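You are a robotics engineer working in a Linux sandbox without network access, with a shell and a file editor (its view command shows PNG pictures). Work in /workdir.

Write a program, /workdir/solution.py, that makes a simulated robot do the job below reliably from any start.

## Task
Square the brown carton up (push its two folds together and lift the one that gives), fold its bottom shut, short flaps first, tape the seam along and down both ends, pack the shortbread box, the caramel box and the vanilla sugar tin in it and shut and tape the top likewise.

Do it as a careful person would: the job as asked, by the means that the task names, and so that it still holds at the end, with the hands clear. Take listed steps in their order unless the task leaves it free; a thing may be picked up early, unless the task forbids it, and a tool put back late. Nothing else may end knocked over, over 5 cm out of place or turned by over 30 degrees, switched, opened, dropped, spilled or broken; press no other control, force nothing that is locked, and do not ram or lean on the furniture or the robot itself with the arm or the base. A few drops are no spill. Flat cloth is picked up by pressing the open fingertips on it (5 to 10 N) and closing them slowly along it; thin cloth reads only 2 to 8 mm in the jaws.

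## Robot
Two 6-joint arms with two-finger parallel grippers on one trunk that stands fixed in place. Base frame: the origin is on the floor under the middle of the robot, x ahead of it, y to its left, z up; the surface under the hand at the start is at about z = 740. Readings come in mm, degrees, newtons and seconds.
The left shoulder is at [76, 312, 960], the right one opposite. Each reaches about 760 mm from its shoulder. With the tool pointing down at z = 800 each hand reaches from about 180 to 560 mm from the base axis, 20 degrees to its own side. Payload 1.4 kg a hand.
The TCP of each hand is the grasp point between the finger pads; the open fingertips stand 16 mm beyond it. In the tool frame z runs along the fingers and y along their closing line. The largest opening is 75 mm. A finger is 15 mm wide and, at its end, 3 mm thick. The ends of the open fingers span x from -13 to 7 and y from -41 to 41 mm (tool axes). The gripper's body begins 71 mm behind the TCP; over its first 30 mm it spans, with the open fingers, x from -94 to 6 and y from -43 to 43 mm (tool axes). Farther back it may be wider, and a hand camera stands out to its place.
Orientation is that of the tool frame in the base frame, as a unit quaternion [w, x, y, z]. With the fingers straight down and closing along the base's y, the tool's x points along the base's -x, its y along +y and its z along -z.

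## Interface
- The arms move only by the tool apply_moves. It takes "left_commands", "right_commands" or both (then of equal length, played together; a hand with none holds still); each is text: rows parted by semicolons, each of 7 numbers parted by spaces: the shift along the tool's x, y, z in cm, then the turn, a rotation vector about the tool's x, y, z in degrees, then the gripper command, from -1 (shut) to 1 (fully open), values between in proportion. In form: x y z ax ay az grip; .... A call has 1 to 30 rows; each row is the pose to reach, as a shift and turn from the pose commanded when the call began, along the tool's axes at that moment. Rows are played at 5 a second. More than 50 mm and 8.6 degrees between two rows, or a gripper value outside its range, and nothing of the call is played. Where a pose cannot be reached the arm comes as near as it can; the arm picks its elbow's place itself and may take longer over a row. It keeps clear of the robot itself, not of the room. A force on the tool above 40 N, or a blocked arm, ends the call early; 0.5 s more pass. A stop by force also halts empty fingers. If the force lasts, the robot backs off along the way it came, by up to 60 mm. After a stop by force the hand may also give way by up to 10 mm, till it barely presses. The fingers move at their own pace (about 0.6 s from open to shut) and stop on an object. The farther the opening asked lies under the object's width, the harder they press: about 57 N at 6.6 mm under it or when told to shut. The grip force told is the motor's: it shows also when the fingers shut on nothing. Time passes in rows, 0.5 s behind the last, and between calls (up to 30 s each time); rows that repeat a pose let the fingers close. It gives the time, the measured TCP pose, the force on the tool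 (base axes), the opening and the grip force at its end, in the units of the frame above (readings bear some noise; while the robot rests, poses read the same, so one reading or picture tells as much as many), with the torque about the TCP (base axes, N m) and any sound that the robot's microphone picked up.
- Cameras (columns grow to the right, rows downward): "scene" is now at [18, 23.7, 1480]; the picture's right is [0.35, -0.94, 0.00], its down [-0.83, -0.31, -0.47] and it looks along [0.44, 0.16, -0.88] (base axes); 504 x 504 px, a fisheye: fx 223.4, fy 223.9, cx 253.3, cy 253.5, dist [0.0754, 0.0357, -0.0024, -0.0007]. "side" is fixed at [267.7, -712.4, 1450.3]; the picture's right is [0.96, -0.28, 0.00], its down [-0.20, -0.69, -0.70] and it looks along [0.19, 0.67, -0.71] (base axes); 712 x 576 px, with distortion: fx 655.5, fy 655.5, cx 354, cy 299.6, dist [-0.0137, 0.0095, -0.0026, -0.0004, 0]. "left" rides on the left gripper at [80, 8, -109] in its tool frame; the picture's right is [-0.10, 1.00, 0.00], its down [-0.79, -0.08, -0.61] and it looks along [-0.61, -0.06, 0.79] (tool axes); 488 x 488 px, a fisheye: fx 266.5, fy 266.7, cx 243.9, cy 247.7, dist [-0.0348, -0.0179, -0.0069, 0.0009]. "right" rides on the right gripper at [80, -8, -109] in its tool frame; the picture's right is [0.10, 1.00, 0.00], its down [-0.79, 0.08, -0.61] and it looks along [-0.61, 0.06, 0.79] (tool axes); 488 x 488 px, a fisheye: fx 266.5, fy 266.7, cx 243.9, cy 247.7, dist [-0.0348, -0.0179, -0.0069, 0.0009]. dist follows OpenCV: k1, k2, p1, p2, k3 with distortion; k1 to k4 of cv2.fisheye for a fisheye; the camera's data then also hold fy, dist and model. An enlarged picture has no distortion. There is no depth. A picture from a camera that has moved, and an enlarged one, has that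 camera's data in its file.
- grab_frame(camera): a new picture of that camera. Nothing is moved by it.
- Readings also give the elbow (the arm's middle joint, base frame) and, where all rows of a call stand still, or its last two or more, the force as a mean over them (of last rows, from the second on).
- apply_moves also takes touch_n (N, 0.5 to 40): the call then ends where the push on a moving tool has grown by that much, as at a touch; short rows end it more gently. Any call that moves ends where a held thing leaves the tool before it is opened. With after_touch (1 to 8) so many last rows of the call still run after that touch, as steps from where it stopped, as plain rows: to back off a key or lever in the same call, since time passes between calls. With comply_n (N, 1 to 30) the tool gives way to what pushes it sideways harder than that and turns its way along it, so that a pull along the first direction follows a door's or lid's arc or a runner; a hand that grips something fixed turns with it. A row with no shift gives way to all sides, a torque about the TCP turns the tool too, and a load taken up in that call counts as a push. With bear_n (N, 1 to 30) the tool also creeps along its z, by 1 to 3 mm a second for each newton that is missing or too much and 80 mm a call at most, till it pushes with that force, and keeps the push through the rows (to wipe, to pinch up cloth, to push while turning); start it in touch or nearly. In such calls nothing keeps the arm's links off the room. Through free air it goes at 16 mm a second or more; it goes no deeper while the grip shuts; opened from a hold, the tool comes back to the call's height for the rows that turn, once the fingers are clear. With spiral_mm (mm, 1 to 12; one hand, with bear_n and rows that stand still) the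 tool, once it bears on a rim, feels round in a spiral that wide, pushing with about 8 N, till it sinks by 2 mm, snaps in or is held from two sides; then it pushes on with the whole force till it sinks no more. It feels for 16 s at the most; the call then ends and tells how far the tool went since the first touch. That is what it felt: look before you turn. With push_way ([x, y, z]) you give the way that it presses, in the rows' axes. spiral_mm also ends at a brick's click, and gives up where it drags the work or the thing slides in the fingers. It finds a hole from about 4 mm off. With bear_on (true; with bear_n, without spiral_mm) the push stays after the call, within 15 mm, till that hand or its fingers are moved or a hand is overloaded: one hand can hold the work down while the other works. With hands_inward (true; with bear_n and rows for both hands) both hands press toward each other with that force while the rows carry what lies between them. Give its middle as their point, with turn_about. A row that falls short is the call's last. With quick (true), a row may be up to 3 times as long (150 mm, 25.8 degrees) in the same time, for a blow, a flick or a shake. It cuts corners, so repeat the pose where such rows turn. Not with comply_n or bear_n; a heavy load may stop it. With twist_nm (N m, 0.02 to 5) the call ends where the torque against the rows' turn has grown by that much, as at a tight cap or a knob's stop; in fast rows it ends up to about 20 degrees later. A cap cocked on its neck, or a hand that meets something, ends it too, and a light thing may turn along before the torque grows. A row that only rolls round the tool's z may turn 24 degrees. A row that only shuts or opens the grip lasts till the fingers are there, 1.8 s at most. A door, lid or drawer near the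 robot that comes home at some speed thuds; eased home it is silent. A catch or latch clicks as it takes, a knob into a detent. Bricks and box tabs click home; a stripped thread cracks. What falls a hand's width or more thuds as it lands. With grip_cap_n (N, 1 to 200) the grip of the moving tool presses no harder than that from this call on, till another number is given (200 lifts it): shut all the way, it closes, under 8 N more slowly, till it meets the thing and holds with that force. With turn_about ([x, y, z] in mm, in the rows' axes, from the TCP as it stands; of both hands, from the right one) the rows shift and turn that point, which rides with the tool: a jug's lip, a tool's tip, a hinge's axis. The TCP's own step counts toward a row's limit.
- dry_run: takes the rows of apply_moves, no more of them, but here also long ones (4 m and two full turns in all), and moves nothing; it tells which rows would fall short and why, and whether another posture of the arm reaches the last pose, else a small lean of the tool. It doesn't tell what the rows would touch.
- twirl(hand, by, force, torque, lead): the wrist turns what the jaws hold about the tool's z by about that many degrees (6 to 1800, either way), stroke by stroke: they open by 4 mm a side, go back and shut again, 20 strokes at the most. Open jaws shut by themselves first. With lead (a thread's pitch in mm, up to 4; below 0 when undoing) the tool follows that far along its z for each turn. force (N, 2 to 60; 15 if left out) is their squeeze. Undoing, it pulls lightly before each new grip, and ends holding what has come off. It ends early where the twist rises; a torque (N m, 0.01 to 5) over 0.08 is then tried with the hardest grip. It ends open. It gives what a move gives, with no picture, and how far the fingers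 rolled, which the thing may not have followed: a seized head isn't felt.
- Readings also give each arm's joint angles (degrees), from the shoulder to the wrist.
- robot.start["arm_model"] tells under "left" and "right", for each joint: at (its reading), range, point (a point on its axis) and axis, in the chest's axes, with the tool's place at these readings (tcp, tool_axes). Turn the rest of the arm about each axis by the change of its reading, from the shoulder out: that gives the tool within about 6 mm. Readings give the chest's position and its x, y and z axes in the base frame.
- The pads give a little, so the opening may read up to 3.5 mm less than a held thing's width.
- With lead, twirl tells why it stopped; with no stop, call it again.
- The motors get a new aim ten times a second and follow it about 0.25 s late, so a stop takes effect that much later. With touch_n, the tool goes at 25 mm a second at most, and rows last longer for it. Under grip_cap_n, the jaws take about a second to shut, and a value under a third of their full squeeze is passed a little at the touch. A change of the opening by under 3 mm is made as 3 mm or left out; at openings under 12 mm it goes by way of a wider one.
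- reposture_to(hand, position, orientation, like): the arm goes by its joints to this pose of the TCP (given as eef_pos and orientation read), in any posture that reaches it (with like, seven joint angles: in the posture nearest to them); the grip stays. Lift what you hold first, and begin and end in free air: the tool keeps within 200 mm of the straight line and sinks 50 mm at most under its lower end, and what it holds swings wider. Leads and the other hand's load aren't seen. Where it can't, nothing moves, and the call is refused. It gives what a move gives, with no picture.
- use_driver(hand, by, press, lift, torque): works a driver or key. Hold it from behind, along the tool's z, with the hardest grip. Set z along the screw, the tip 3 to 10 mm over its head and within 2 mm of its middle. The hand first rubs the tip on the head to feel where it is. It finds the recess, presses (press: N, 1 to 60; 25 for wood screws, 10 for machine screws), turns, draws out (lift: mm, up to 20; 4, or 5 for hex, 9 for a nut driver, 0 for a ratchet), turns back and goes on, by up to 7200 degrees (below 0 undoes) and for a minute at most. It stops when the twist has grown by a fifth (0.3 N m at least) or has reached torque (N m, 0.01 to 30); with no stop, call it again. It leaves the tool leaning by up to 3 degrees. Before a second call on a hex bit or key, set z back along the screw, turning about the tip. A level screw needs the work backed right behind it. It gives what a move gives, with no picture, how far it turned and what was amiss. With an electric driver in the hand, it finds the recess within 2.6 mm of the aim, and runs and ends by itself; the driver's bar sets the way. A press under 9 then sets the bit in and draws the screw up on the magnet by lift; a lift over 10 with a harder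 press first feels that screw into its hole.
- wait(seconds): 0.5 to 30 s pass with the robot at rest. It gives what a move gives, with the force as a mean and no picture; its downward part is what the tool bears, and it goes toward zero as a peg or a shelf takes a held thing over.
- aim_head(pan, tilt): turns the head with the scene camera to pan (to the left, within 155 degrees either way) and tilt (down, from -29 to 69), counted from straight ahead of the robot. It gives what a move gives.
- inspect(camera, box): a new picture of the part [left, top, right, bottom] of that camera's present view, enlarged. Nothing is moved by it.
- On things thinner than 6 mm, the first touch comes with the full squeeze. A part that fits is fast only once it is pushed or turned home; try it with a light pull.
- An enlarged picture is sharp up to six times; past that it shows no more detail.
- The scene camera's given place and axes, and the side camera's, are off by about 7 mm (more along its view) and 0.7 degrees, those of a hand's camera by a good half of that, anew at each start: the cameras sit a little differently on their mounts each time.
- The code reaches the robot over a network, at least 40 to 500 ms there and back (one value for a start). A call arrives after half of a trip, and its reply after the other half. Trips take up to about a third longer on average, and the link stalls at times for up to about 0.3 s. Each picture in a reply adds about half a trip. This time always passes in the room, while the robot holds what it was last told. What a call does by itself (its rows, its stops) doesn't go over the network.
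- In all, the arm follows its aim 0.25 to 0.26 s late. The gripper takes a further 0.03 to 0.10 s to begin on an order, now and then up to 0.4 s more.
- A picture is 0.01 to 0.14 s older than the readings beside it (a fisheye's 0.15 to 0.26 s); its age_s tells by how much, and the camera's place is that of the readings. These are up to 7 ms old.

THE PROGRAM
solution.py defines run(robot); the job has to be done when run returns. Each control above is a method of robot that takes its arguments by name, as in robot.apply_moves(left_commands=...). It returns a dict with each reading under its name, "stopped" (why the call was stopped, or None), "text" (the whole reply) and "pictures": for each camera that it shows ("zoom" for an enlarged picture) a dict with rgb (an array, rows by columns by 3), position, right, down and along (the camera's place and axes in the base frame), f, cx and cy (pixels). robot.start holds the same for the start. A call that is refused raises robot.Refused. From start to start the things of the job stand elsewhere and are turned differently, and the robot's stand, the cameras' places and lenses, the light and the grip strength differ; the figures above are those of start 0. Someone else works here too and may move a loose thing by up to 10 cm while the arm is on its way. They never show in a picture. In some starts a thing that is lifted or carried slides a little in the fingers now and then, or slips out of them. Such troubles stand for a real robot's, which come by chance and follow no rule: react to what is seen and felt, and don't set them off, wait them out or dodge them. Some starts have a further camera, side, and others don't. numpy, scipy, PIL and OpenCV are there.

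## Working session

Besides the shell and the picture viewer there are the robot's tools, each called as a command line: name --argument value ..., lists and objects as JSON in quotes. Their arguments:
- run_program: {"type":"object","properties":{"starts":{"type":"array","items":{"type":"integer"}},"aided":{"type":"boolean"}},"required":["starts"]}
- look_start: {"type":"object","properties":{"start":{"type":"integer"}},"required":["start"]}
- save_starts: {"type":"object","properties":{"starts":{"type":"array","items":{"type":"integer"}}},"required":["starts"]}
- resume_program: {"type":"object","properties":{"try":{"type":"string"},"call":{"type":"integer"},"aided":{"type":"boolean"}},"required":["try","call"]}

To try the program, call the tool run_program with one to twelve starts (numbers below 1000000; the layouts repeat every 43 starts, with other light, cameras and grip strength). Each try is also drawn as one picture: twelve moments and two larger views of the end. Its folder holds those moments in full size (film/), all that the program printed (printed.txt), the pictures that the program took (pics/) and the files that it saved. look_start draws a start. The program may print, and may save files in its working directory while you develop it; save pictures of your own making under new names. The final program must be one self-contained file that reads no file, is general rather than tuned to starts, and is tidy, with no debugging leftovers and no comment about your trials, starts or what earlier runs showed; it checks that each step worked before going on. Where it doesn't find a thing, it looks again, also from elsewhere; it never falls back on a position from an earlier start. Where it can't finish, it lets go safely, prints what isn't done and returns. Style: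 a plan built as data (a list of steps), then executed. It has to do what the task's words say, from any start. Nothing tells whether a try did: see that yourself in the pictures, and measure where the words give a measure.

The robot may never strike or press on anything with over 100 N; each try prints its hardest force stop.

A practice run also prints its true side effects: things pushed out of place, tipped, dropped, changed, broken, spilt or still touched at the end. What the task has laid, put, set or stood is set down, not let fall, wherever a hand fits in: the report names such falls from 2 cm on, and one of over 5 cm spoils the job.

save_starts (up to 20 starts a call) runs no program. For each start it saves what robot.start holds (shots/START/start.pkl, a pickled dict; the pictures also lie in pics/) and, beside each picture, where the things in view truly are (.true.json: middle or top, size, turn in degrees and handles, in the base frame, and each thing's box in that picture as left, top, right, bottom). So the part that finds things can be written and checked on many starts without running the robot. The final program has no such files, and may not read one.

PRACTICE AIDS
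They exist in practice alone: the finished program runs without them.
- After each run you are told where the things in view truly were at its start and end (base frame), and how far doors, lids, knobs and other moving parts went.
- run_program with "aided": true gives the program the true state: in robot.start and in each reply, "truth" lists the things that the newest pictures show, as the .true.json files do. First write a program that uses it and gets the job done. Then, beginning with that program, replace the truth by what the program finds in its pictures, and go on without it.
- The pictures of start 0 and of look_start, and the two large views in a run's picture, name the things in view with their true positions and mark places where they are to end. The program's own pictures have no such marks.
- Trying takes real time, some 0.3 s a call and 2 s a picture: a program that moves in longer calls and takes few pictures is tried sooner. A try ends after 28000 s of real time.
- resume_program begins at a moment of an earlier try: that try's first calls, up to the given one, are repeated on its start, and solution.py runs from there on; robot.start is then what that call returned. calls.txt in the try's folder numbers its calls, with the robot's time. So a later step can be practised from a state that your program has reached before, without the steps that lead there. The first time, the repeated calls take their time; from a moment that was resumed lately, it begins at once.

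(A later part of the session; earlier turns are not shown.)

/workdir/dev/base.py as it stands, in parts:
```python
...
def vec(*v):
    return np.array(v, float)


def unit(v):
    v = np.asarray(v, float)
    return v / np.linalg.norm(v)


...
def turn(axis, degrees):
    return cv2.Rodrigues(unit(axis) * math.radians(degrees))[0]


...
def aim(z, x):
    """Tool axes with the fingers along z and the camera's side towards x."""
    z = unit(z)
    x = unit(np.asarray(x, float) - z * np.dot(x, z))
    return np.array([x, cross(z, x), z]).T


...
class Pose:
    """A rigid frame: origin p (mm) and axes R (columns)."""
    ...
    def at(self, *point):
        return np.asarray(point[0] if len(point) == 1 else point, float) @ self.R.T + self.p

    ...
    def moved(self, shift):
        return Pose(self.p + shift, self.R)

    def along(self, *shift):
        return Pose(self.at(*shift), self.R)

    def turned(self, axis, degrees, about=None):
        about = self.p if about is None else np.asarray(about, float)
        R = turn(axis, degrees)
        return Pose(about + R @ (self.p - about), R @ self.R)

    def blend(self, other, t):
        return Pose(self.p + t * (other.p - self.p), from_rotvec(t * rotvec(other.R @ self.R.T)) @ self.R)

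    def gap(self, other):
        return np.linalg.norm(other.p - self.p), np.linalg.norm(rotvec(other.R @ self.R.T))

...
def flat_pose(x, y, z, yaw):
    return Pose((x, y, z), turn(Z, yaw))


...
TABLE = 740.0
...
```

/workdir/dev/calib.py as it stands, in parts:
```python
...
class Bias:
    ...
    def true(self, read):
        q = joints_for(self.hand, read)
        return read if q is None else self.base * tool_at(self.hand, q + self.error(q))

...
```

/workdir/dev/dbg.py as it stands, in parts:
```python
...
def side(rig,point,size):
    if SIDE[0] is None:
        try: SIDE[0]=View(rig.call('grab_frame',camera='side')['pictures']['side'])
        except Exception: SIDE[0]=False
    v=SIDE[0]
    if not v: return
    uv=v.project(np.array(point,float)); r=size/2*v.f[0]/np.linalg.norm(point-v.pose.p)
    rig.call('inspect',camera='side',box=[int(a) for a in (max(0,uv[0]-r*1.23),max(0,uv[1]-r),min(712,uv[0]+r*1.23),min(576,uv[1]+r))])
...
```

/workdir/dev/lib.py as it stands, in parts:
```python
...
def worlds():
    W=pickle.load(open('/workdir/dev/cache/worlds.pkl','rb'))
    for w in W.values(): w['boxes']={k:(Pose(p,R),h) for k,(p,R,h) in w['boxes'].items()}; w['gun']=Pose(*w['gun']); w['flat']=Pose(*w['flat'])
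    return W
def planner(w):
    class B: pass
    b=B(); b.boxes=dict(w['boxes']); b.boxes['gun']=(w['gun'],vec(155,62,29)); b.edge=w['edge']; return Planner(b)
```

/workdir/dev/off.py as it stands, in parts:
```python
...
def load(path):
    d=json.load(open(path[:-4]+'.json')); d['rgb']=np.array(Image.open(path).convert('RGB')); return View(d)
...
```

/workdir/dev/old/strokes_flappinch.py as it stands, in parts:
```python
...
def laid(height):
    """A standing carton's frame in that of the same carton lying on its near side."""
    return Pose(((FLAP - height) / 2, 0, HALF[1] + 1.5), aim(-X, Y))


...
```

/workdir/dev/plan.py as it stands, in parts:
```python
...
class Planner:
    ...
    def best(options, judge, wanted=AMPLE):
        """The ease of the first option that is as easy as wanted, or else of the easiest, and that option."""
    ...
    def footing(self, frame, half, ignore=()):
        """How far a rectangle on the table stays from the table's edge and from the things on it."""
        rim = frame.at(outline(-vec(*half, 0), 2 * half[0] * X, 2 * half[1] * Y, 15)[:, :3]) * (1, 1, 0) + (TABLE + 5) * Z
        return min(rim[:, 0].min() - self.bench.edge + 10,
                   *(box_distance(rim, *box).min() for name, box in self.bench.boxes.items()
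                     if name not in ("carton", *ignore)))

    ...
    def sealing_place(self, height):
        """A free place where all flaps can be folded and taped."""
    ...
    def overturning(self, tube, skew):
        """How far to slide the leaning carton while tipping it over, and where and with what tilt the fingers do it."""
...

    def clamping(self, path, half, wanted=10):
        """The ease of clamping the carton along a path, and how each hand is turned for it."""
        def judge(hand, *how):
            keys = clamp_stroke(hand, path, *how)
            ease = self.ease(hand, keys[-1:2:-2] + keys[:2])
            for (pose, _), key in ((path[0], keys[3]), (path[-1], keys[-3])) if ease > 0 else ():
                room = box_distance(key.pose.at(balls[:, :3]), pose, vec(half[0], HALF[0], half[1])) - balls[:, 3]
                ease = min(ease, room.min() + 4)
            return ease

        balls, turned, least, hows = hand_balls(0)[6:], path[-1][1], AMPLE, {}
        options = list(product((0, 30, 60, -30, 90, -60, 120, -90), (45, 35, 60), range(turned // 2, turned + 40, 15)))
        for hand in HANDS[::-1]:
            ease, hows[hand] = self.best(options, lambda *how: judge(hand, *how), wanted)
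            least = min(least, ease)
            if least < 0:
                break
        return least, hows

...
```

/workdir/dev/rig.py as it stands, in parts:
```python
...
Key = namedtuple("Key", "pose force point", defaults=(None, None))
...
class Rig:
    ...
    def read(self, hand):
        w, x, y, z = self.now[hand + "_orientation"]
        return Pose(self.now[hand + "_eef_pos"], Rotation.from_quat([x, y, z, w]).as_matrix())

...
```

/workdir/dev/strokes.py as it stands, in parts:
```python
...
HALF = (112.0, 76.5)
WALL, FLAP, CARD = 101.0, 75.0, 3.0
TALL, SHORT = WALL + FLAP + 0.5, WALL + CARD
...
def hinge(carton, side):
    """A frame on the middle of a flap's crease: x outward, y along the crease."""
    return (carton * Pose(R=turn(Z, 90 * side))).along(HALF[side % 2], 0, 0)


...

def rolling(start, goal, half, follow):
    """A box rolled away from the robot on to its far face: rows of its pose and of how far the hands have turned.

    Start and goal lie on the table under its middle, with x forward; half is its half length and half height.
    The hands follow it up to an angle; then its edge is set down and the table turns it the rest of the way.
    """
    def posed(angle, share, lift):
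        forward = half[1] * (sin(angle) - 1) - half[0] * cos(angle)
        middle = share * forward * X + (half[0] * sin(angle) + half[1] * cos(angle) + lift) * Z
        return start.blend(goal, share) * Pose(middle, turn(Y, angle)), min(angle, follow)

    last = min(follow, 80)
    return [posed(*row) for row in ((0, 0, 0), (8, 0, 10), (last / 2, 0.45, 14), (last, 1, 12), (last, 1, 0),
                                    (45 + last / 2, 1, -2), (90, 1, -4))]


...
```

```bash
cd /workdir/dev; sed -n 34,46p old/strokes_flappinch.py; sed -n 103,152p old/strokes_flappinch.py; sed -n 120,170p old/plan_flappinch.py; awk '/^def run/{f=1} f' ../runs/031_start14/solution.py; cat ../runs/031_start14/printed.txt | cut -c1-200
```

```text
def laid(height):
    """A standing carton's frame in that of the same carton lying on its near side."""
    return Pose(((FLAP - height) / 2, 0, HALF[1] + 1.5), aim(-X, Y))


def tube_panels(skew):
    """The lying, open carton, with its ends' walls raised to an angle."""
    rise = 2 * HALF[1] * vec(0, -cos(skew), sin(skew))
    corners = [vec(-(TALL + FLAP) / 2, y, 3) for y in (HALF[0], -HALF[0])]
    corners += [corners[1] + rise, corners[0] + rise]
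    return [(a, b - a, (TALL + FLAP) * X) for a, b in zip(corners, corners[1:] + corners[:1])]


def clamp_strokes(path, spot, lean, tilt, follow, roll):
    """Clamps the carton's ends between the fingertips and takes it along a path, on which it pivots between them."""
    strokes = {}
    for hand, s in SIGN.items():
        def key(share, pose, gap, push, lift=0.0):
            seam = pose.R[:, 0]
            R = np.column_stack([cross(seam, Z), seam, Z]) @ turn(Y, share * follow - tilt) @ turn(X, -s * lean)
            return Key(tip_at(pose.at(s * (HALF[0] + 3 + gap), *spot) + lift * Z, R @ turn(Z, s * roll) @ DOWN), -s * push * seam)

        strokes[hand] = [key(0, path[0], 35, 0, 70), key(0, path[0], 15, 0), key(0, path[0], 0, 1),
                         *(key(share, pose, 0, 6) for share, pose in zip(np.linspace(0, 1, len(path)), path)),
                         key(1, path[-1], 2, 0), key(1, path[-1], 30, 0, 10)]
    return strokes


def flap_grip(carton, side, facing, roll, bend=0.0):
    """The tool pinching a flap that is bent outward, facing one way along the crease and leaning along it by roll."""
    return hinge(carton, side) * Pose(R=turn(Y, bend)) * Pose((0, 0, FLAP - 23), turn(X, roll) @ aim(-Z, facing * Y))


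def pinch_stroke(path, side, facing, roll, bend=0.0, sag=0.0):
    """Comes on to a flap, pinches it and carries the carton along a path of its poses.

    To spare the wrist, the flap may be bent outward at the start and inward at the end.
    """
    reaching = Pose(flap_grip(path[0], side, facing, roll).p, flap_grip(path[0], side, facing, roll, bend).R)
    bends = np.r_[bend, np.interp(range(1, len(path)), (1, len(path) - 2), (0, -sag))]
    keys = [flap_grip(pose, side, facing, roll, angle) for pose, angle in zip(path, bends)]
    return [reaching.moved(50 * path[0].R[:, 2]), reaching, *keys[:-1], Key(keys[-1], -(1 + sag / 10) * Z),
            keys[-1].moved(45 * unit(Z - keys[-1].R[:, 2]))]


def tipped(carton, height, angle, side=1):
    """A standing carton tipped about the lower edge of its near (1) or far (-1) side."""
    return carton.turned(carton.R[:, 0], -side * angle, carton.at(0, side * (HALF[1] + 1.5), -height))


def raising(lying, goal, height, start):
    """The carton's poses from lying, by way of being tipped up by an angle, to standing at the goal."""
    risen = tipped(lying * laid(height), height, -90)
    return [tipped(risen.blend(goal, share), height, 90 - angle).moved(lift * Z) for angle, share, lift in (
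        (0, 0, 0), (start, 0, 0), (45 + start / 4, 0.35, 5), (70, 0.7, 14), (90, 1, 12), (90, 1, -1))]


def shifting(carton, goal):
    return [carton, carton.moved(12 * Z), carton.blend(goal, 0.5).moved(12 * Z), goal.moved(12 * Z), goal.moved(-Z)]


        shifts = sorted((100, 65, 35, 0), key=lambda shift: abs(tube.p[1] - shift + 160))
        return self.best(product(shifts, (0, -25, 25), (15, 25, 5, 35)), judge, 8)

    def shifting(self, carton, goal):
        """The hand, and its grip on an upright flap, that carries the standing carton to a place."""
        options = product((0, 2, 1, 3), (25, -25, 40, -40, 10, -10, 55, -55), (1, -1), HANDS)
        return self.best(options, lambda side, roll, facing, hand: self.ease(
            hand, pinch_stroke(shifting(carton, goal), side, facing, roll), 30), 10)

    def raising(self, lying, height, goal):
        """The hand, its grip on the upper flap and the place, near a goal, with which to stand the carton up."""
        def keys(place, *grip):
            return pinch_stroke(raising(lying, place, height, 20 + grip[2] / 3), 3, *grip)

        def judge(place, sag, hand, *grip):
            ease = self.ease(hand, keys(place, *grip, sag)[3:], 30)
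            return min(ease, starts[(hand, *grip)]) - sag / 12

        starts = {(hand, *grip): self.ease(hand, keys(goal, *grip)[:3], 50) - grip[2] / 15
                  for hand in HANDS for grip in product((1, -1), range(-50, 51, 10), (15, 28, 40))}
        grips = sorted(starts, key=starts.get, reverse=True)
        grips = [grip for grip in grips if starts[grip] > min(6, starts[grips[0]] - 2)][:16]
        places = [flat_pose(x, y, TABLE + height, heading) for x in range(290, 460, 25) for y in range(-280, 30, 35)
                  for heading in (80, 95, 110)]
        places = [place for place in sorted(places, key=lambda place: np.dot(goal.gap(place), (1, 2)))
                  if self.footing(place, vec(*HALF) + 2) > 14]
        return self.best([(place, sag, *grip) for sag in (0, 12, 22) for place in [goal] + places[:70] for grip in grips],
                         judge, 6)
def run(robot):
    rig,W=boot(robot)
    rig.look('scene'); K=ktruth(rig); FRAME[0]=Pose()
    c,s=math.cos(math.radians(35)),math.sin(math.radians(35))
    H=Pose((0,76,-103),aim((-s,0,c),(c,0,s)))
    rig.grip(50,'left',rows=1)
    rig.go('right',[rig.sent['right'].moved(60*Z)])
    rig.boxes['carton']=(K,vec(112,79,127)); rig.travel('right',Pose((300,-320,1000),DOWN))
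    A=(K*H).turned(K.R[:,0],15)
    rig.travel('left',A.moved(-60*K.R[:,2]))
    rig.go('left',A,step=12)
    def at(phi,clear,yaw=-6,end=(350,-20)):
        s,c=math.sin(math.radians(phi)),math.cos(math.radians(phi))
        p=K.p[:2]+(vec(*end)-K.p[:2])*max(0,phi-20)/70+K.R[:2,2]*25*(90-phi)/70
        return Pose((*p,740+125.5*s+77*c+clear),turn(Z,yaw*max(0,phi-20)/70)@turn(K.R[:,0],phi)@K.R)
    rig.grip(0,'left',rows=4)
    rig.go('left',[at(*a)*H for a in ((20,0),(45,5),(70,10),(90,10),(90,-3))],step=12,swing=5); P=at(90,0)
    rig.grip(30,'left'); rig.go('left',(P*H).along(0,0,-60),step=15); rig.look('scene'); kerr(rig,P,'stood')
    S=struth(rig); rig.boxes['carton']=(ktruth(rig),vec(112,79,127)); print(S)
    rig.grip(0,'left','right',rows=1)
    ck(rig,'stood',dict(S=S))
    def sf(h,a,l,r=58,f=0):
        n=S.R[:,0]*SIGN[h]; R=turn(np.cross(Z,n),l)@aim(-Z,n)
        P=poke(S,(SIGN[h],0),108,a,r,R)
        return pressing(h,P,-f*(n*math.cos(math.radians(a))+Z*math.sin(math.radians(a))))
    for h in HANDS: rig.travel(h,sf(h,-25,55))
    for a,l,f in ((0,55,0),(20,55,2),(45,50,3),(70,45,3),(90,45,3),(110,35,3),(130,22,3)):
        rig.move(left=sf('left',a,l,f=f),right=sf('right',a,l,f=f),step=8); show(rig,str(a),st=True)
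    zoom(rig,'scene',S.p,400)
    for way in ((110,35),(90,45)),((60,45),(30,50),(-10,55)):
        rig.move(**{h:[sf(h,*w) for w in way] for h in HANDS},step=10); show(rig,'back',st=True)
    rig.call('wait',seconds=10); rig.look('scene'); state(rig,'10s')
    ck(rig,'shorts',dict(S=S))
stood c (2 -4 -1) r (0 0 -3) <> c(268 -21 866) y-87 t90 bb=-1 ft=2 lw=89 
[345.5 -18.5 916.5 | x -0.06 1.00 0.00 | z 0.00 0.00 1.00]
ck stood 44
0       L(337 94 972) d(-2 2 -3) F(0 0 -1) R(352 -132 973) d(-0 -2 -1) F(-0 -1 0) <> c(268 -20 866) y-87 t90 bb=-1 ft=1 lw=88 
20      L(341 76 973) d(2 8 1) F(0 3 1) R(351 -117 969) d(2 -12 -3) F(-1 -5 1) dr(-2 1 -1) <> c(268 -19 866) y-86 t90 bb=-1 lb=15 rb=14 ft=1 lw=88 
45      L(338 60 953) d(-0 11 -2) F(-2 5 -0) dr(2 1 2) R(350 -104 953) d(4 -19 -2) F(1 -6 2) dr(-4 -0 -3) <> c(270 -7 866) y-84 t90 bb=-1 lb=48 rb=15 ft=1 lw=87 
70      L(340 53 932) d(2 13 2) F(-0 4 3) dr(2 -0 2) R(347 -99 926) d(3 -23 -4) F(-0 -6 0) dr(-5 0 -3) <> c(271 2 866) y-83 t90 bb=-1 fb=-2 lb=77 rb=8 lw=87 
90      L(344 45 917) d(8 5 10) F(-0 3 4) dr(0 -2 1) R(350 -90 920) d(6 -14 11) F(0 -7 11) dr(-2 -1 -2) <> c(273 11 866) y-83 t90 bb=-1 fb=-2 lb=91 rb=8 bt=2 lw=87 
110     L(340 38 897) d(5 -8 9) F(0 0 1) dr(-3 -2 -0) R(348 -74 918) d(5 6 28) F(-2 -4 12) dr(5 -2 -0) <> c(270 27 866) y-82 t90 bb=-1 fb=-2 lb=85 rb=11 bt=1 lw=87 
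130     L(341 46 881) d(6 -13 8) F(0 -1 2) dr(-4 -2 -1) R(349 -74 916) d(5 19 42) F(-2 -3 18) dr(8 -2 0) <> c(272 27 866) y-82 t90 bb=-1 fb=-2 lb=93 rb=22 bt=2 ft=-2 lw=87 
back    L(342 31 919) d(-1 -0 -1) F(2 -0 0) R(347 -69 919) d(-1 -0 -1) F(0 -1 1) <> c(271 42 866) y-83 t90 bb=-1 fb=-2 lb=56 rb=8 bt=1 ft=-1 lt=3 lw=86 
back    L(340 103 973) d(1 0 -0) F(0 0 -2) R(350 -139 972) d(-3 -0 -1) F(-3 1 -1) <> c(271 42 866) y-83 t90 bb=-1 fb=-2 lb=56 rb=8 bt=1 ft=-1 lt=3 lw=86 
 <10s> c(271 42 866) y-83 t90 bb=-1 fb=-2 lb=56 rb=8 bt=1 ft=-1 lt=3 lw=86 
ck shorts 59
```

```bash
cd /workdir/dev; python3 - <<'E'
from lib import *
W=worlds()
for s,w in W.items():
    print(s,'edge',w['edge'],'flat',w['flat'].p[:2],'%.0f'%w['flat'].yaw,'gun',w['gun'].p[:2],'%.0f'%w['gun'].yaw, {k:(b[0].p[:2].round().tolist(),round(b[0].yaw)) for k,b in w['boxes'].items() if k in('leaflet','goods board','gun board')})
E
ls ../runs/064_start2 ../runs/064_start2/pics | head -40
```

```text
0 edge 252.0 flat [430. -99.] -2 gun [ 486. -567.] -7 {'leaflet': ([746.0, -186.0], 9), 'goods board': ([517.0, 203.0], 62), 'gun board': ([497.0, -571.0], -12)}
1 edge 254.0 flat [507.  -4.] -9 gun [ 448. -440.] 8 {'leaflet': ([774.0, -40.0], 14), 'goods board': ([457.0, 287.0], 95), 'gun board': ([459.0, -441.0], 3)}
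2 edge 190.0 flat [ 352. -149.] -2 gun [ 343. -512.] 4 {'leaflet': ([702.0, -214.0], -3), 'goods board': ([430.0, 73.0], 90), 'gun board': ([355.0, -514.0], -1)}
4 edge 302.0 flat [ 493. -157.] 11 gun [ 518. -620.] 17 {'leaflet': ([820.0, -163.0], 4), 'goods board': ([513.0, 122.0], 66), 'gun board': ([529.0, -619.0], 12)}
5 edge 302.0 flat [456.  -8.] 5 gun [ 506. -475.] 7 {'leaflet': ([805.0, -52.0], 19), 'goods board': ([474.0, 309.0], -170), 'gun board': ([517.0, -477.0], 1)}
6 edge 296.0 flat [ 470. -106.] 8 gun [ 517. -555.] 4 {'leaflet': ([782.0, -98.0], -6), 'goods board': ([398.0, 199.0], 1), 'gun board': ([528.0, -558.0], -1)}
7 edge 254.0 flat [426.  -4.] -6 gun [ 538. -469.] -1 {'leaflet': ([802.0, -15.0], -7), 'goods board': ([493.0, 304.0], -132), 'gun board': ([549.0, -473.0], -7)}
9 edge 192.0 flat [ 302. -102.] 13 gun [ 414. -553.] -7 {'leaflet': ([605.0, -193.0], 5), 'goods board': ([429.0, 205.0], 128), 'gun board': ([425.0, -557.0], -12)}
13 edge 300.0 flat [ 491. -152.] 6 gun [ 502. -517.] 9 {'leaflet': ([845.0, -286.0], -3), 'goods board': ([535.0, 159.0], 121), 'gun board': ([514.0, -519.0], 3)}
14 edge 202.0 flat [395.  -8.] -12 gun [ 395. -393.] 1 {'leaflet': ([729.0, -73.0], 2), 'goods board': ([483.0, 309.0], 123), 'gun board': ([407.0, -396.0], -4)}
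16 edge 300.0 flat [ 498. -105.] 0 gun [ 512. -533.] 5 {'leaflet': ([821.0, -200.0], -1), 'goods board': ([627.0, 190.0], 131), 'gun board': ([523.0, -535.0], 0)}
../runs/064_start2:
calls.txt
film
film.png
pics
printed.txt
solution.py

../runs/064_start2/pics:
169_zoom.json
169_zoom.png
170_zoom.json
170_zoom.png
174_zoom.json
174_zoom.png
179_scene.json
179_scene.png
181_scene.json
181_scene.png
183_scene.json
183_scene.png
185_scene.json
185_scene.png
187_scene.json
187_scene.png
189_scene.json
189_scene.png
191_scene.json
191_scene.png
193_scene.json
193_scene.png
196_zoom.json
196_zoom.png
200_zoom.json
200_zoom.png
```

```bash
cd /workdir/dev; python3 - <<'E'
import re
s=open('strokes.py').read()
new='''def laid(height):
    """A standing carton's frame in that of the same carton lying on its near side."""
    return Pose(((FLAP - height) / 2, 0, HALF[1] + 1.5), aim(-X, Y))


def tipped(carton, height, angle):
    """A standing carton tipped about the lower edge of its near side."""
    return carton.turned(carton.R[:, 0], -angle, carton.at(0, HALF[1] + 1.5, -height))


def raising(lying, goal, height, start):
    """The carton's poses from lying, by way of being tipped up by an angle, to standing at a goal."""
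    risen = tipped(lying * laid(height), height, -90)
    return [tipped(risen.blend(goal, share), height, 90 - angle).moved(lift * Z) for angle, share, lift in (
        (0, 0, 0), (start, 0, 0), (45 + start / 4, 0.35, 5), (70, 0.7, 14), (90, 1, 12), (90, 1, -1))]


def shifting(carton, goal):
    return [carton, carton.moved(12 * Z), carton.blend(goal, 0.5).moved(12 * Z), goal.moved(12 * Z), goal.moved(-Z)]


def flap_grip(carton, side, facing, roll, bend=0.0):
    """The tool pinching a flap that is bent outward, facing one way along the crease and leaning along it by roll."""
    return hinge(carton, side) * Pose(R=turn(Y, bend)) * Pose((0, 0, FLAP - 23), turn(X, roll) @ aim(-Z, facing * Y))


def pinch_stroke(path, side, facing, roll, bend=0.0, sag=0.0):
    """Comes on to a flap, pinches it and carries the carton along a path of its poses.

    To spare the wrist, the flap may be bent outward at the start and inward at the end.
    """
    reaching = Pose(flap_grip(path[0], side, facing, roll).p, flap_grip(path[0], side, facing, roll, bend).R)
    bends = np.r_[bend, np.interp(range(1, len(path)), (1, len(path) - 2), (0, -sag))]
    keys = [flap_grip(pose, side, facing, roll, angle) for pose, angle in zip(path, bends)]
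    return [reaching.moved(50 * path[0].R[:, 2]), reaching, *keys[:-1], Key(keys[-1], -(1 + sag / 10) * Z),
            keys[-1].moved(45 * unit(Z - keys[-1].R[:, 2]))]


def rolling('''
s=s.replace('def rolling(',new,1)
open('strokes.py','w').write(s)
p=open('plan.py').read()
new='''    def raising(self, lying, height, goal):
        """The hand, its grip on the upper flap and the place, near a goal, with which to stand the carton up."""
        def keys(place, *grip):
            return pinch_stroke(raising(lying, place, height, 20 + grip[2] / 3), 3, *grip)

        def judge(place, sag, hand, *grip):
            ease = self.ease(hand, keys(place, *grip, sag)[3:], 30)
            return min(ease, starts[(hand, *grip)]) - sag / 12

        starts = {(hand, *grip): self.ease(hand, keys(goal, *grip)[:3], 50) - grip[2] / 15
                  for hand in HANDS for grip in product((1, -1), range(-70, 71, 10), (15, 28, 40, 50))}
        grips = sorted(starts, key=starts.get, reverse=True)
        grips = [grip for grip in grips if starts[grip] > min(6, starts[grips[0]] - 2)][:16]
        places = [flat_pose(x, y, TABLE + height, heading) for x in range(290, 460, 25) for y in range(-280, 30, 35)
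                  for heading in (80, 95, 110)]
        places = [place for place in sorted(places, key=lambda place: np.dot(goal.gap(place), (1, 2)))
                  if self.footing(place, vec(*HALF) + 2) > 14]
        return self.best([(place, sag, *grip) for sag in (0, 12) for place in [goal] + places[:30] for grip in grips],
                         judge, 6)

    def clamping('''
p=p.replace('    def clamping(',new,1)
open('plan.py','w').write(p)
E
cat > t.py <<'E'
from lib import *
W=worlds()
for s,w in W.items():
    P=planner(w); goal=P.sealing_place(TALL); flat=w['flat']
    e,(shift,*how)=P.overturning(flat,45)
    tube=flat.along(0,-shift,0)
    out=[]
    for dx in (0,20,40,60):
        t=time.time(); T=tube.along(dx,0,0)
        e,(place,*r)=P.raising(T,TALL,goal)
        out.append('dx%d e%.0f off%.0f/%.0f %s %.0fs'%(dx,e,*goal.gap(place),r,time.time()-t))
        if e>=6 and goal.gap(place)[0]<1: break
    print(s,tube.p[:2],'%.0f'%tube.yaw,'room %.0f'%P.footing(tube,(126,112)),goal.p[:2],*out,sep=' | ')
E
python3 t.py; python3 - <<'E'
import json,glob
for s in range(20):
    try: T=json.load(open(glob.glob('/workdir/shots/%d/pics/*scene.true.json'%s)[0]))
    except Exception as e: print(s,'none'); continue
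    T=T if isinstance(T,list) else T.get('things',T)
    d={t['name']:t for t in T}
    b=[t['centre'][0] for n,t in d.items() if 'bottom' in n]; tp=[t['centre'][0] for n,t in d.items() if 'top flap' in n]
    print(s,'bottom x',round(sum(b)/len(b)) if b else None,'top x',round(sum(tp)/len(tp)) if tp else None,end='; ')
E
```

```text
0 | [ 427.7 -164. ] | -2 | room 56 | [ 420. -170.] | dx0 e12 off0/0 [0, 'left', 1, -70, 50] 0s
1 | [ 491.4 -102.8] | -9 | room 38 | [ 420. -170.] | dx0 e13 off0/0 [0, 'left', 1, -70, 28] 0s
2 | [ 350.8 -184. ] | -2 | room 41 | [ 420. -170.] | dx0 e-10 off7/35 [0, 'right', -1, 30, 50] 1s | dx20 e-8 off93/5 [0, 'right', -1, -30, 50] 1s | dx40 e4 off7/35 [0, 'right', 1, 70, 50] 1s | dx60 e7 off0/0 [0, 'left', 1, -70, 50] 0s
4 | [ 499.7 -191.4] | 11 | room 50 | [ 440. -170.] | dx0 e13 off0/0 [0, 'left', 1, -70, 28] 0s
5 | [ 464.7 -107.6] | 5 | room 38 | [ 440. -170.] | dx0 e13 off0/0 [0, 'left', 1, -50, 28] 0s
6 | [ 483.9 -205. ] | 8 | room 37 | [ 440. -170.] | dx0 e13 off0/0 [0, 'left', 1, -60, 28] 0s
7 | [ 415.5 -103.5] | -6 | room 35 | [ 420. -170.] | dx0 e11 off0/0 [0, 'left', 1, -70, 50] 0s
9 | [ 324.5 -199.4] | 13 | room -4 | [ 380. -250.] | dx0 e-10 off11/35 [0, 'right', -1, 30, 50] 1s | dx20 e-2 off11/35 [12, 'right', 1, 70, 15] 0s | dx40 e8 off11/35 [12, 'right', 1, 70, 28] 0s | dx60 e8 off11/35 [0, 'right', 1, 50, 50] 1s
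13 | [ 491. -152.] | 6 | room 55 | [ 440. -170.] | dx0 e13 off0/0 [0, 'left', 1, -70, 28] 0s
14 | [ 374.2 -105.8] | -12 | room 37 | [ 400. -130.] | dx0 e-50 off0/0 [0, 'left', -1, -60, 40] 1s | dx20 e4 off0/0 [12, 'right', -1, -20, 50] 1s | dx40 e12 off0/0 [0, 'left', 1, -70, 50] 0s
16 | [ 498. -170.] | 0 | room 82 | [ 440. -170.] | dx0 e13 off0/0 [0, 'left', 1, -70, 28] 0s
0 bottom x 340 top x 513; 1 bottom x 415 top x 588; 2 bottom x 263 top x 438; 3 bottom x 356 top x 528; 4 bottom x 421 top x 592; 5 bottom x 376 top x 546; 6 bottom x 394 top x 562; 7 bottom x 332 top x 505; 8 bottom x 410 top x 583; 9 bottom x 226 top x 404; 10 bottom x 396 top x 568; 11 bottom x 409 top x 581; 12 bottom x 311 top x 486; 13 bottom x 412 top x 576; 14 bottom x 302 top x 473; 15 bottom x 263 top x 437; 16 bottom x 411 top x 585; 17 bottom x 347 top x 524; 18 bottom x 328 top x 499; 19 bottom x 372 top x 528; 
```

```bash
cd /workdir; for n in 039 040 046 047; do echo "=== $n"; awk '/^def run/{f=1} f' runs/${n}_start14/solution.py; cut -c1-150 runs/${n}_start14/printed.txt | head -24; done
```

```text
=== 039
def run(robot):
    rig,W=boot(robot); S=W['S']; rig.boxes['carton']=(S.moved(-50*Z),vec(112,79,110))
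    def nip(S,h,out,f=0):
        n=S.R[:,0]*SIGN[h]; R=turn(Y,-15)@turn(np.cross(Z,n),60)@aim(-Z,n)
        return arc(h,S,(SIGN[h],0),112,0,-100,R,f,out=out)
    S2=flat_pose(440,-110,916.5,112)
    print([round(margin(h,nip(s,h,0))) for s in (S,S2) for h in HANDS])
    for h in HANDS: rig.travel(h,nip(S,h,30))
    rig.move(**{h:nip(S,h,-3,4) for h in HANDS},step=8)
    rig.move(**{h:[nip(S.blend(S2,t),h,-3,4) for t in (.25,.5,.75,1)] for h in HANDS},step=10)
    rig.move(**{h:nip(S2,h,30) for h in HANDS},step=8)
    rig.boxes['carton']=(S2.moved(-50*Z),vec(112,79,110))
    rig.travel('left',Pose((300,260,1000),DOWN))
    rig.travel('right',Pose((250,-520,950),DOWN))
    rig.look('scene'); S=struth(rig); print(S,S.yaw); state(rig)
    P=flat_pose(395,-393,778,1); G=ggrip(15,-55,False)
    rig.grip(55,'right',rows=1)
    rig.travel('right',(P*G).moved(80*Z))
    rig.go('right',P*G,step=15); rig.grip(0,'right',rows=5)
    P2=P.turned(Z,55,P.at(43,6,0)).moved(vec(-10,-15,0))
    rig.go('right',[(P.blend(P2,t)*G).moved(30*Z) for t in (0,.5,1)]+[P2*G],step=12)
    rig.grip(55,'right'); rig.go('right',(P2*G).moved(80*Z)); rig.look('scene')
    P=gun_truth(rig); G=ggrip(15,-48); print(P,P.yaw,margin('right',P*G))
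    rig.boxes['gun']=(P,vec(155,62,29))
    rig.travel('right',(P*G).moved(70*Z)); del rig.boxes['gun']
    rig.go('right',P*G,step=15); rig.grip(0,'right',rows=5); print(gun_err(rig,G))
    rig.carried['right']=gun_balls(G)
    rig.go('right',gcmd(P.moved(80*Z),G),step=15); print(gun_err(rig,G))
    rig.travel('right',gcmd(gunat(S,-160,-45,85),G)); rig.look('scene'); gshow(rig,S,G,'pre'); state(rig)
    ck(rig,'gun',dict(S=S,G=G,P=P))
    zoom(rig,'side',S.at(-100,0,0),400)
[29, 30, 32, 0]
[358.5 -125.5 916.5 | x -0.35 0.94 0.00 | z 0.00 0.00 1.00] 110.70611239741494
 <> c(285 -150 866) y-69 t90 bb=47 fb=47 lb=89 rb=89 rt=2 lw=87 
[411.0 -430.0 778.0 | x 0.54 0.84 0.00 | z 0.00 0.00 1.00] 57.35097634278764 36.235666419751894
gun dc(2 7 -1) dh(2 3 -3) tilt 2
gun dc(-0 6 -3) dh(0 3 -5) tilt 3
pre    roller(-161 1 -45) g85 F(-0 -2 -4) dc(10 -1 -1) dh(10 -2 -13) t82
 <> c(285 -150 866) y-69 t90 bb=47 fb=47 lb=89 rb=89 rt=2 lw=87 
ck gun 118
=== 040
def run(robot):
    rig,W=boot(robot); S,G=W['S'],W['G']; rig.boxes['carton']=(S.moved(-50*Z),vec(112,79,110)); rig.carried['right']=gun_balls(G); e=S.R[:,0]
    FRAME[0]=S
    rig.look('scene')
    rig.grip(56,'left',rows=1); print(margin('left',holdp(S,60,75,0)))
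    rig.travel('left',holdp(S,60,75,0))
    for z,f,o in ((45,0,56),(25,8,44),(8,15,30),(4,18,24)):
        rig.jaw['left']=o/37.5-1; rig.go('left',holdp(S,60,z,f),step=6); show(rig,'hold',['left'],st=True)
    ck(rig,'held',W)
    def go(s,z,g,fz=0,fx=0,**k):
        rig.go('right',gcmd(gunat(S,s,z,g),G,-fz*Z+fx*e),**k); gshow(rig,S,G,'%d,%d'%(s,z))
    go(-140,-45,85,step=8)
    go(-124,-45,85,0,4,step=4,hold=2); state(rig)
    zoom(rig,'side',S.at(-100,0,-20),250)
    go(-124,-20,85,0,4,step=5)
    go(-124,0,85,0,4,step=5)
    go(-118,14,80,2,2,step=5)
    go(-100,15,75,6,1,step=5); state(rig)
    go(-60,15,75,8,2,step=6)
    go(-20,15,75,8,2,step=6); state(rig)
    zoom(rig,'side',S.at(-80,0,-20),250)
    ck(rig,'begun',W)
31.63264192272007
hold    L(53 -1 50) d(-2 -0 3) F(-1 1 1) o56.2 <> c(3 77 -50) y-69 t90 bb=52 fb=49 lb=89 rb=89 ft=1 lw=87 
hold    L(57 3 25) d(-24 -4 32) F(-0 -0 4) dr(-1 8 -0) o44.0 <> c(3 75 -50) y-69 t90 bb=75 fb=69 lb=89 rb=89 lw=87 
hold    L(59 5 6) d(-48 -9 55) F(2 1 15) dr(-3 14 -1) o29.7 <> c(4 75 -50) y-69 t90 bb=90 fb=88 lb=90 rb=90 lw=87 
hold    L(61 4 5) d(-59 -13 68) F(-1 -0 20) dr(-4 17 -1) o24.0 <> c(5 76 -50) y-69 t90 bb=90 fb=89 lb=90 rb=90 ft=1 lw=87 
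ck held 125
-140,-45 roller(-143 -2 -43) g85 F(-1 -0 -3) dc(10 -0 -0) dh(11 -1 -12) t83
-124,-45 roller(-115 1 -44) g87 F(-3 -1 -4) dc(10 4 0) dh(11 1 -12) t83
 <> c(5 76 -50) y-69 t90 bb=90 fb=89 lb=90 rb=90 ft=1 lw=87 
-124,-20 roller(-115 3 -25) g87 F(-2 -1 -4) dc(10 3 -0) dh(11 2 -12) t82
-124,0 roller(-115 4 -5) g87 F(-2 1 -6) dc(10 3 -1) dh(10 1 -12) t82
-118,14 roller(-114 11 -3) g81 F(-3 -1 -2) dc(9 2 0) dh(11 -1 -12) t80
-100,15 roller(-109 40 -23) g74 F(-3 1 -5) dc(8 3 -1) dh(9 -2 -13) t74
 <> c(5 76 -50) y-69 t90 bb=90 fb=89 lb=90 rb=90 ft=1 lw=87 
-60,15 roller(-102 48 -24) g69 F(-7 1 -3) dc(6 6 -1) dh(8 -1 -12) t74
-20,15 roller(-93 63 -25) g64 F(-9 0 -3) dc(5 7 -1) dh(7 -1 -12) t73
 <> c(17 83 -50) y-74 t90 bb=90 fb=89 lb=90 rb=90 ft=1 lw=88 
ck begun 135
=== 046
def run(robot):
    rig,W=boot(robot); S,G=W['S'],W['G']; rig.carried['right']=gun_balls(G); e=S.R[:,0]
    rig.boxes['carton']=(S.moved(-80*Z),vec(112,79,95))
    rig.look('scene')
    def go(s,z,g,fz=0,fx=0,**k):
        rig.go('right',gcmd(gunat(S,s,z,g),G,-fz*Z+fx*e),**k); gshow(rig,S,G,'%d,%d'%(s,z))
    go(-140,-50,110,step=8)
    G=regrip(rig,G); W['G']=G
    go(-140,-55,110,step=8)
    go(-123,-55,110,0,4,step=4,hold=1)
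    go(-123,-5,105,0,4,step=5)
    go(-122,12,95,0,2,step=5)
    go(-110,22,85,0,0,step=5)
    go(-98,19,80,1,0,step=5)
    go(-92,16,80,5,1,step=5)
    go(-55,16,80,7,1,step=5)
    zoom(rig,'side',S.at(-80,0,0),200); state(rig)
    ck(rig,'begun',W)
    rig.go('left',[holdp(S,60,6,5),holdp(S,70,15,0)],step=10); state(rig,'lifted')
    rig.go('left',[holdp(S,150,70,0)],step=15); rig.travel('left',Pose((350,380,950),DOWN)); rig.look('scene'); state(rig)
    ck(rig,'solo',W)
    for s,g in ((-20,65),(20,50),(60,40),(100,35)):
        go(s,16,g,7,1,step=5); state(rig)
    zoom(rig,'side',S.at(0,0,0),330); state(rig)
    ck(rig,'along',W)
-140,-50 roller(-137 2 -52) g110 F(0 -0 -3) dc(6 3 -5) dh(6 4 -16) t84 room 113
-140,-55 roller(-140 1 -56) g110 F(-1 -1 -3) dc(1 1 -1) dh(1 2 0) t90 room 113
-123,-55 roller(-118 4 -55) g111 F(-4 1 -4) dc(-2 4 0) dh(-2 5 2) t90 room 114
-123,-5 roller(-119 4 -9) g107 F(-4 0 -6) dc(1 5 1) dh(1 4 3) t90 [heard: rip, rip] room 155
-122,12 roller(-110 -0 16) g97 F(2 3 -5) dc(4 2 3) dh(4 1 4) t90 room 132
-110,22 roller(-112 -2 23) g85 F(-1 -1 -4) dc(6 -3 5) dh(7 -5 4) t89 room 111
-98,19 roller(-100 -1 20) g80 F(-0 -1 -3) dc(6 -3 6) dh(6 -7 4) t88 room 80
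-92,16 roller(-97 1 18) g80 F(-1 0 2) dc(5 0 4) dh(5 -5 3) t89 [heard: rip] room 76
-55,16 roller(-54 1 17) g80 F(-0 1 2) dc(4 1 5) dh(4 -4 4) t89 [heard: rip] room 41
 <> c(5 76 -50) y-69 t90 bb=90 fb=90 lb=90 rb=90 ft=1 lw=87 
ck begun 136
 <lifted> c(5 76 -50) y-69 t90 bb=90 fb=90 lb=90 rb=90 lw=87 
 <> c(5 76 -50) y-69 t90 bb=90 fb=90 lb=90 rb=90 rt=1 lw=87 
ck solo 140
-20,16 roller(-17 4 10) g66 F(0 -0 1) dc(2 2 4) dh(4 -8 5) t88 [heard: rip] room 131
 <> c(5 76 -50) y-69 t90 bb=90 fb=90 lb=90 rb=90 lw=87 
20,16  roller(27 3 4) g52 F(-1 1 -0) dc(-1 1 3) dh(2 -11 6) t88 [heard: rip, rip, rip] room 58
 <> c(5 76 -50) y-69 t90 bb=90 fb=90 lb=90 rb=90 lw=87 
60,16  roller(74 -1 1) g43 F(-3 1 -1) dc(-1 -1 2) dh(1 -13 6) t88 [heard: rip, rip] room 19
 <> c(5 76 -50) y-69 t90 bb=90 fb=90 lb=90 rb=90 lw=87 
100,16 roller(115 -3 0) g39 F(-1 -0 0) dc(-2 -2 2) dh(0 -15 6) t89 [heard: rip, rip] room -2
 <> c(5 76 -50) y-69 t90 bb=90 fb=90 lb=90 rb=90 lw=87 
 <> c(5 76 -50) y-69 t90 bb=90 fb=90 lb=90 rb=90 lw=87 
ck along 145
=== 047
def run(robot):
    rig,W=boot(robot); S,G=W['S'],W['G']; rig.carried['right']=gun_balls(G); e=S.R[:,0]
    rig.boxes['carton']=(S.moved(-80*Z),vec(112,79,95))
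    def go(s,z,g,fz=0,fx=0,**k):
        rig.go('right',gcmd(gunat(S,s,z,g),G,-fz*Z+fx*e),**k); gshow(rig,S,G,'%d,%d'%(s,z))
    E=eye('left',vec(400,330,830),S.at(110,0,-30)); print(E,margin('left',E))
    rig.go('left',rig.sent['left'].moved(80*Y)); rig.travel('left',E); rig.look('scene')
    G=regrip(rig,G); W['G']=G; gshow(rig,S,G)
    go(112,17,35,1,0,step=5)
    go(128,5,32,0,0,step=5)
    go(126,-10,32,0,0,step=5); state(rig)
    go(118,-20,32,0,0,step=5); state(rig)
    go(116,-55,32,0,0,step=5); state(rig)
    zoom(rig,'left',S.at(110,0,-30),220)
    ck(rig,'down',W)
    for g in (42,52,62,72): 
        go(120,-58,g,step=5)
    state(rig)
    zoom(rig,'left',S.at(110,0,-30),220)
    go(150,-70,72,step=5); go(170,30,60,step=10)
    zoom(rig,'left',S.at(110,0,-30),220); state(rig)
    ck(rig,'cut',W)
[373.1 198.7 849.4 | x 0.77 0.38 -0.52 | z 0.36 -0.92 -0.14] 12.275136310193474
       roller(102 -5 12) g31 F(-1 -1 -1) dc(-0 -0 -0) dh(-0 -0 -0) t89 room -2
112,17 roller(114 1 12) g35 F(-1 0 -4) dc(-2 0 0) dh(-3 0 1) t88 room -0
128,5  roller(126 1 6) g32 F(-1 -1 -5) dc(-1 1 -1) dh(-2 0 -0) t88 room -7
126,-10 roller(126 1 -7) g32 F(1 0 -3) dc(-2 2 -2) dh(-2 1 0) t89 room -7
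 <> c(5 76 -50) y-69 t90 bb=90 fb=90 lb=90 rb=90 lw=87 
118,-20 roller(120 2 -20) g32 F(1 1 -4) dc(-2 0 -0) dh(-3 -0 2) t89 room -5
 <> c(-2 76 -50) y-69 t90 bb=90 fb=90 lb=90 rb=90 lw=87 
116,-55 roller(119 2 -52) g33 F(0 0 -4) dc(-2 1 0) dh(-3 1 2) t89 room -5
 <> c(-4 77 -50) y-69 t90 bb=90 fb=90 lb=90 rb=90 lw=87 
ck down 155
120,-58 roller(120 1 -58) g42 F(1 0 -4) dc(1 3 -0) dh(-1 3 1) t89 room 5
120,-58 roller(123 0 -57) g52 F(2 -1 -3) dc(1 5 0) dh(1 4 1) t89 room 20
120,-58 roller(126 -2 -57) g63 F(-0 1 -4) dc(3 8 1) dh(2 7 1) t90 room 44
120,-58 roller(130 -5 -51) g73 F(2 -1 -3) dc(5 9 1) dh(3 10 1) t90 room 67
 <> c(-29 77 -50) y-67 t90 bb=90 fb=90 lb=90 rb=90 lw=87 
150,-70 roller(149 1 -70) g72 F(-3 0 -5) dc(4 12 -0) dh(4 13 -0) t89 room 53
170,30 roller(171 1 30) g61 F(-2 1 -6) dc(2 7 -0) dh(1 7 0) t90 room 16
 <> c(-29 77 -50) y-67 t90 bb=90 fb=90 lb=90 rb=90 lw=87 
ck cut 165
```

```bash
cd /workdir; for n in 049 050; do echo "=== $n"; awk '/^def run/{f=1} f' runs/${n}_start14/solution.py; cut -c1-170 runs/${n}_start14/printed.txt | head -34; done; grep -n "def gpose\|def gun_\|def tape\|def gq\|def gs" -A7 runs/050_start14/solution.py | head -60
```

```text
=== 049
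def run(robot):
    rig,W=boot(robot); S,G=W['S'],W['G']; rig.carried['right']=gun_balls(G); e=S.R[:,0]
    rig.look('scene'); S=struth(rig); rig.boxes['carton']=(S.moved(-80*Z),vec(112,79,95)); W['S']=S
    def go(s,z,g,fz=0,fx=0,**k):
        rig.go('right',gcmd(gunat(S,s,z,g),G,-fz*Z+fx*e),**k); gshow(rig,S,G,'%d,%d'%(s,z))
    go(140,-42,45,step=5)
    for g in (60,70,78,86,94,102):
        G=regrip(rig,G)
        go(141,-40,g,step=5)
        if 'snap' in rig.now['text']: break
    W['G']=G
    state(rig); zoom(rig,'left',S.at(110,0,-30),220)
    go(190,-30,g-20); go(200,60,70); go(-100,120,90)
    zoom(rig,'left',S.at(110,0,-30),220); zoom(rig,'side',S.at(100,0,0),200); state(rig)
    ck(rig,'cut',W)
Traceback (most recent call last):
  File "solution.py", line 606, in run
    rig.look('scene'); S=struth(rig); rig.boxes['carton']=(S.moved(-80*Z),vec(112,79,95)); W['S']=S
                         ~~~~~~^^^^^
  File "solution.py", line 542, in struth
    K=ktruth(rig); x=K.R[:,0]*np.sign(K.R[1,0])
  File "solution.py", line 526, in ktruth
    c=(l+r)/2; x=unit(l-r); y=b-c if b is not None else c-f; y=unit(y-x*(x@y))
       ~^~
TypeError: unsupported operand type(s) for +: 'float' and 'NoneType'
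=== 050
def run(robot):
    rig,W=boot(robot); S,G=W['S'],W['G']; rig.carried['right']=gun_balls(G); e=S.R[:,0]
    rig.look('scene'); S=struth(rig); rig.boxes['carton']=(S.moved(-80*Z),vec(112,79,95)); W['S']=S
    def go(s,z,g,fz=0,fx=0,**k):
        rig.go('right',gcmd(gunat(S,s,z,g),G,-fz*Z+fx*e),**k); gshow(rig,S,G,'%d,%d'%(s,z))
    go(140,-42,45,step=5)
    for g in (60,70,78,86,94,102):
        G=regrip(rig,G)
        go(141,-40,g,step=5)
        if 'snap' in rig.now['text']: break
    W['G']=G
    state(rig); zoom(rig,'left',S.at(110,0,-30),220)
    go(190,-30,g-20); go(200,60,70); go(-100,120,90)
    zoom(rig,'left',S.at(110,0,-30),220); zoom(rig,'side',S.at(100,0,0),200); state(rig)
    ck(rig,'cut',W)
140,-42 roller(139 2 -43) g45 F(0 -1 -4) dc(0 3 0) dh(-0 3 2) t89 room 4
141,-40 roller(142 0 -38) g60 F(1 -1 -4) dc(2 4 -0) dh(1 4 -1) t89 room 29
141,-40 roller(142 -1 -39) g70 F(2 0 -4) dc(1 3 1) dh(0 3 1) t89 room 52
141,-40 roller(143 -1 -38) g78 F(2 -0 -3) dc(2 1 1) dh(1 3 -1) t89 room 71
141,-40 roller(148 -4 -32) g87 F(0 -1 -2) dc(1 2 0) dh(-0 2 -0) t90 room 92
141,-40 roller(153 -8 -25) g96 F(0 0 -4) dc(1 3 0) dh(0 2 0) t91 room 118
141,-40 roller(153 -9 -19) g104 F(2 -2 -2) dc(0 3 -0) dh(-1 4 -1) t92 room 147
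 <> c(-5 77 -50) y-68 t90 bb=90 fb=90 lb=90 rb=90 lw=87 
190,-30 roller(190 2 -30) g82 F(-1 1 -6) dc(-2 -2 -2) dh(-2 -3 -1) t91 room 50
200,60 roller(200 1 60) g70 F(-2 1 -6) dc(-4 -7 -3) dh(-4 -9 -0) t90 [heard: snap] room 18
-100,120 roller(-104 -1 118) g89 F(-0 1 -5) dc(1 -14 -2) dh(-0 -5 -3) t89 room 176
 <> c(-5 77 -50) y-68 t90 bb=90 fb=90 lb=90 rb=90 lw=87 
ck cut 171
500:def gun_truth(rig):
501-    g=truth(rig)['red tape gun']; c=vec(*g['centre']); h=vec(*g['handles'][0])-c
502-    return flat_pose(*c, math.degrees(math.atan2(-h[1],-h[0]))-10.4)
503:def gun_err(rig,G,hand='right'):
504-    """true centre and handle against those that the hand implies, in the gun's axes"""
505-    g=truth(rig)['red tape gun']; P=rig.pose(hand)*G.inv()
506-    return 'gun dc%s dh%s tilt %s'%(fm(P.local(g['centre'])),fm(P.local(g['handles'][0])-vec(-93,-17,0)),g['tilt'])
507-def ggrip(beta,ag,flip=True,c0=0):
508-    c,s=math.cos(math.radians(beta)),math.sin(math.radians(beta))
509-    return Pose((ag,-18,c0),aim((s,0,-c),(c,0,s) if flip else (-c,0,-s)))
510-def gunat(S,s,z,g):
--
516:def gshow(rig,S,G,tag=''):
517-    P=rig.pose('right')*G.inv(); g=truth(rig).get('red tape gun')
518-    s='%-6s roller%s g%.0f F%s'%(tag,fm(S.local(P.at(143,-52,0))),math.degrees(math.atan2(-P.R[2,0],-P.R[:,0]@S.R[:,0])),fm(rig.force('right')@S.R))
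519-    if g: s+=' dc%s dh%s t%s'%(fm(P.local(g['centre'])),fm(P.local(g['handles'][0])-vec(-93,-17,0)),g['tilt'])
520-    if rig.now.get('stopped'): s += ' STOP:' + str(rig.now['stopped'])[15:75]
521-    print(s+notes(rig),'room %.0f'%clearance(rig.arm('right'),(),rig.arm('left'))[0])
522-def ktruth(rig):
523-    T=truth(rig)
--
588:def gun_balls(G):
589-    b=np.array([(a,-18,0,17) for a in range(-140,-10,25)]+[(43+32*math.cos(t),6+32*math.sin(t),c,24) for t in np.arange(8)*math.pi/4 for c in(-8,8)]+[(a,bb,c,14) for a,bb in((100,-35),(125,-35),(140,-49)) for c in(-16,16)],float)
590-    return np.c_[G.local(b[:,:3]),b[:,3]]
591-def holdp(S,s,z,f,pitch=60):
592-    R=S.R@turn(Y,90-pitch)@aim(-Z,X)
593-    return pressing('left',Pose(S.at(s,0,z)-R@vec(5,0,16),R),-f*Z)
594-def regrip(rig,G):
595-    g=truth(rig)['red tape gun']; P=rig.pose('right')*G.inv()
```

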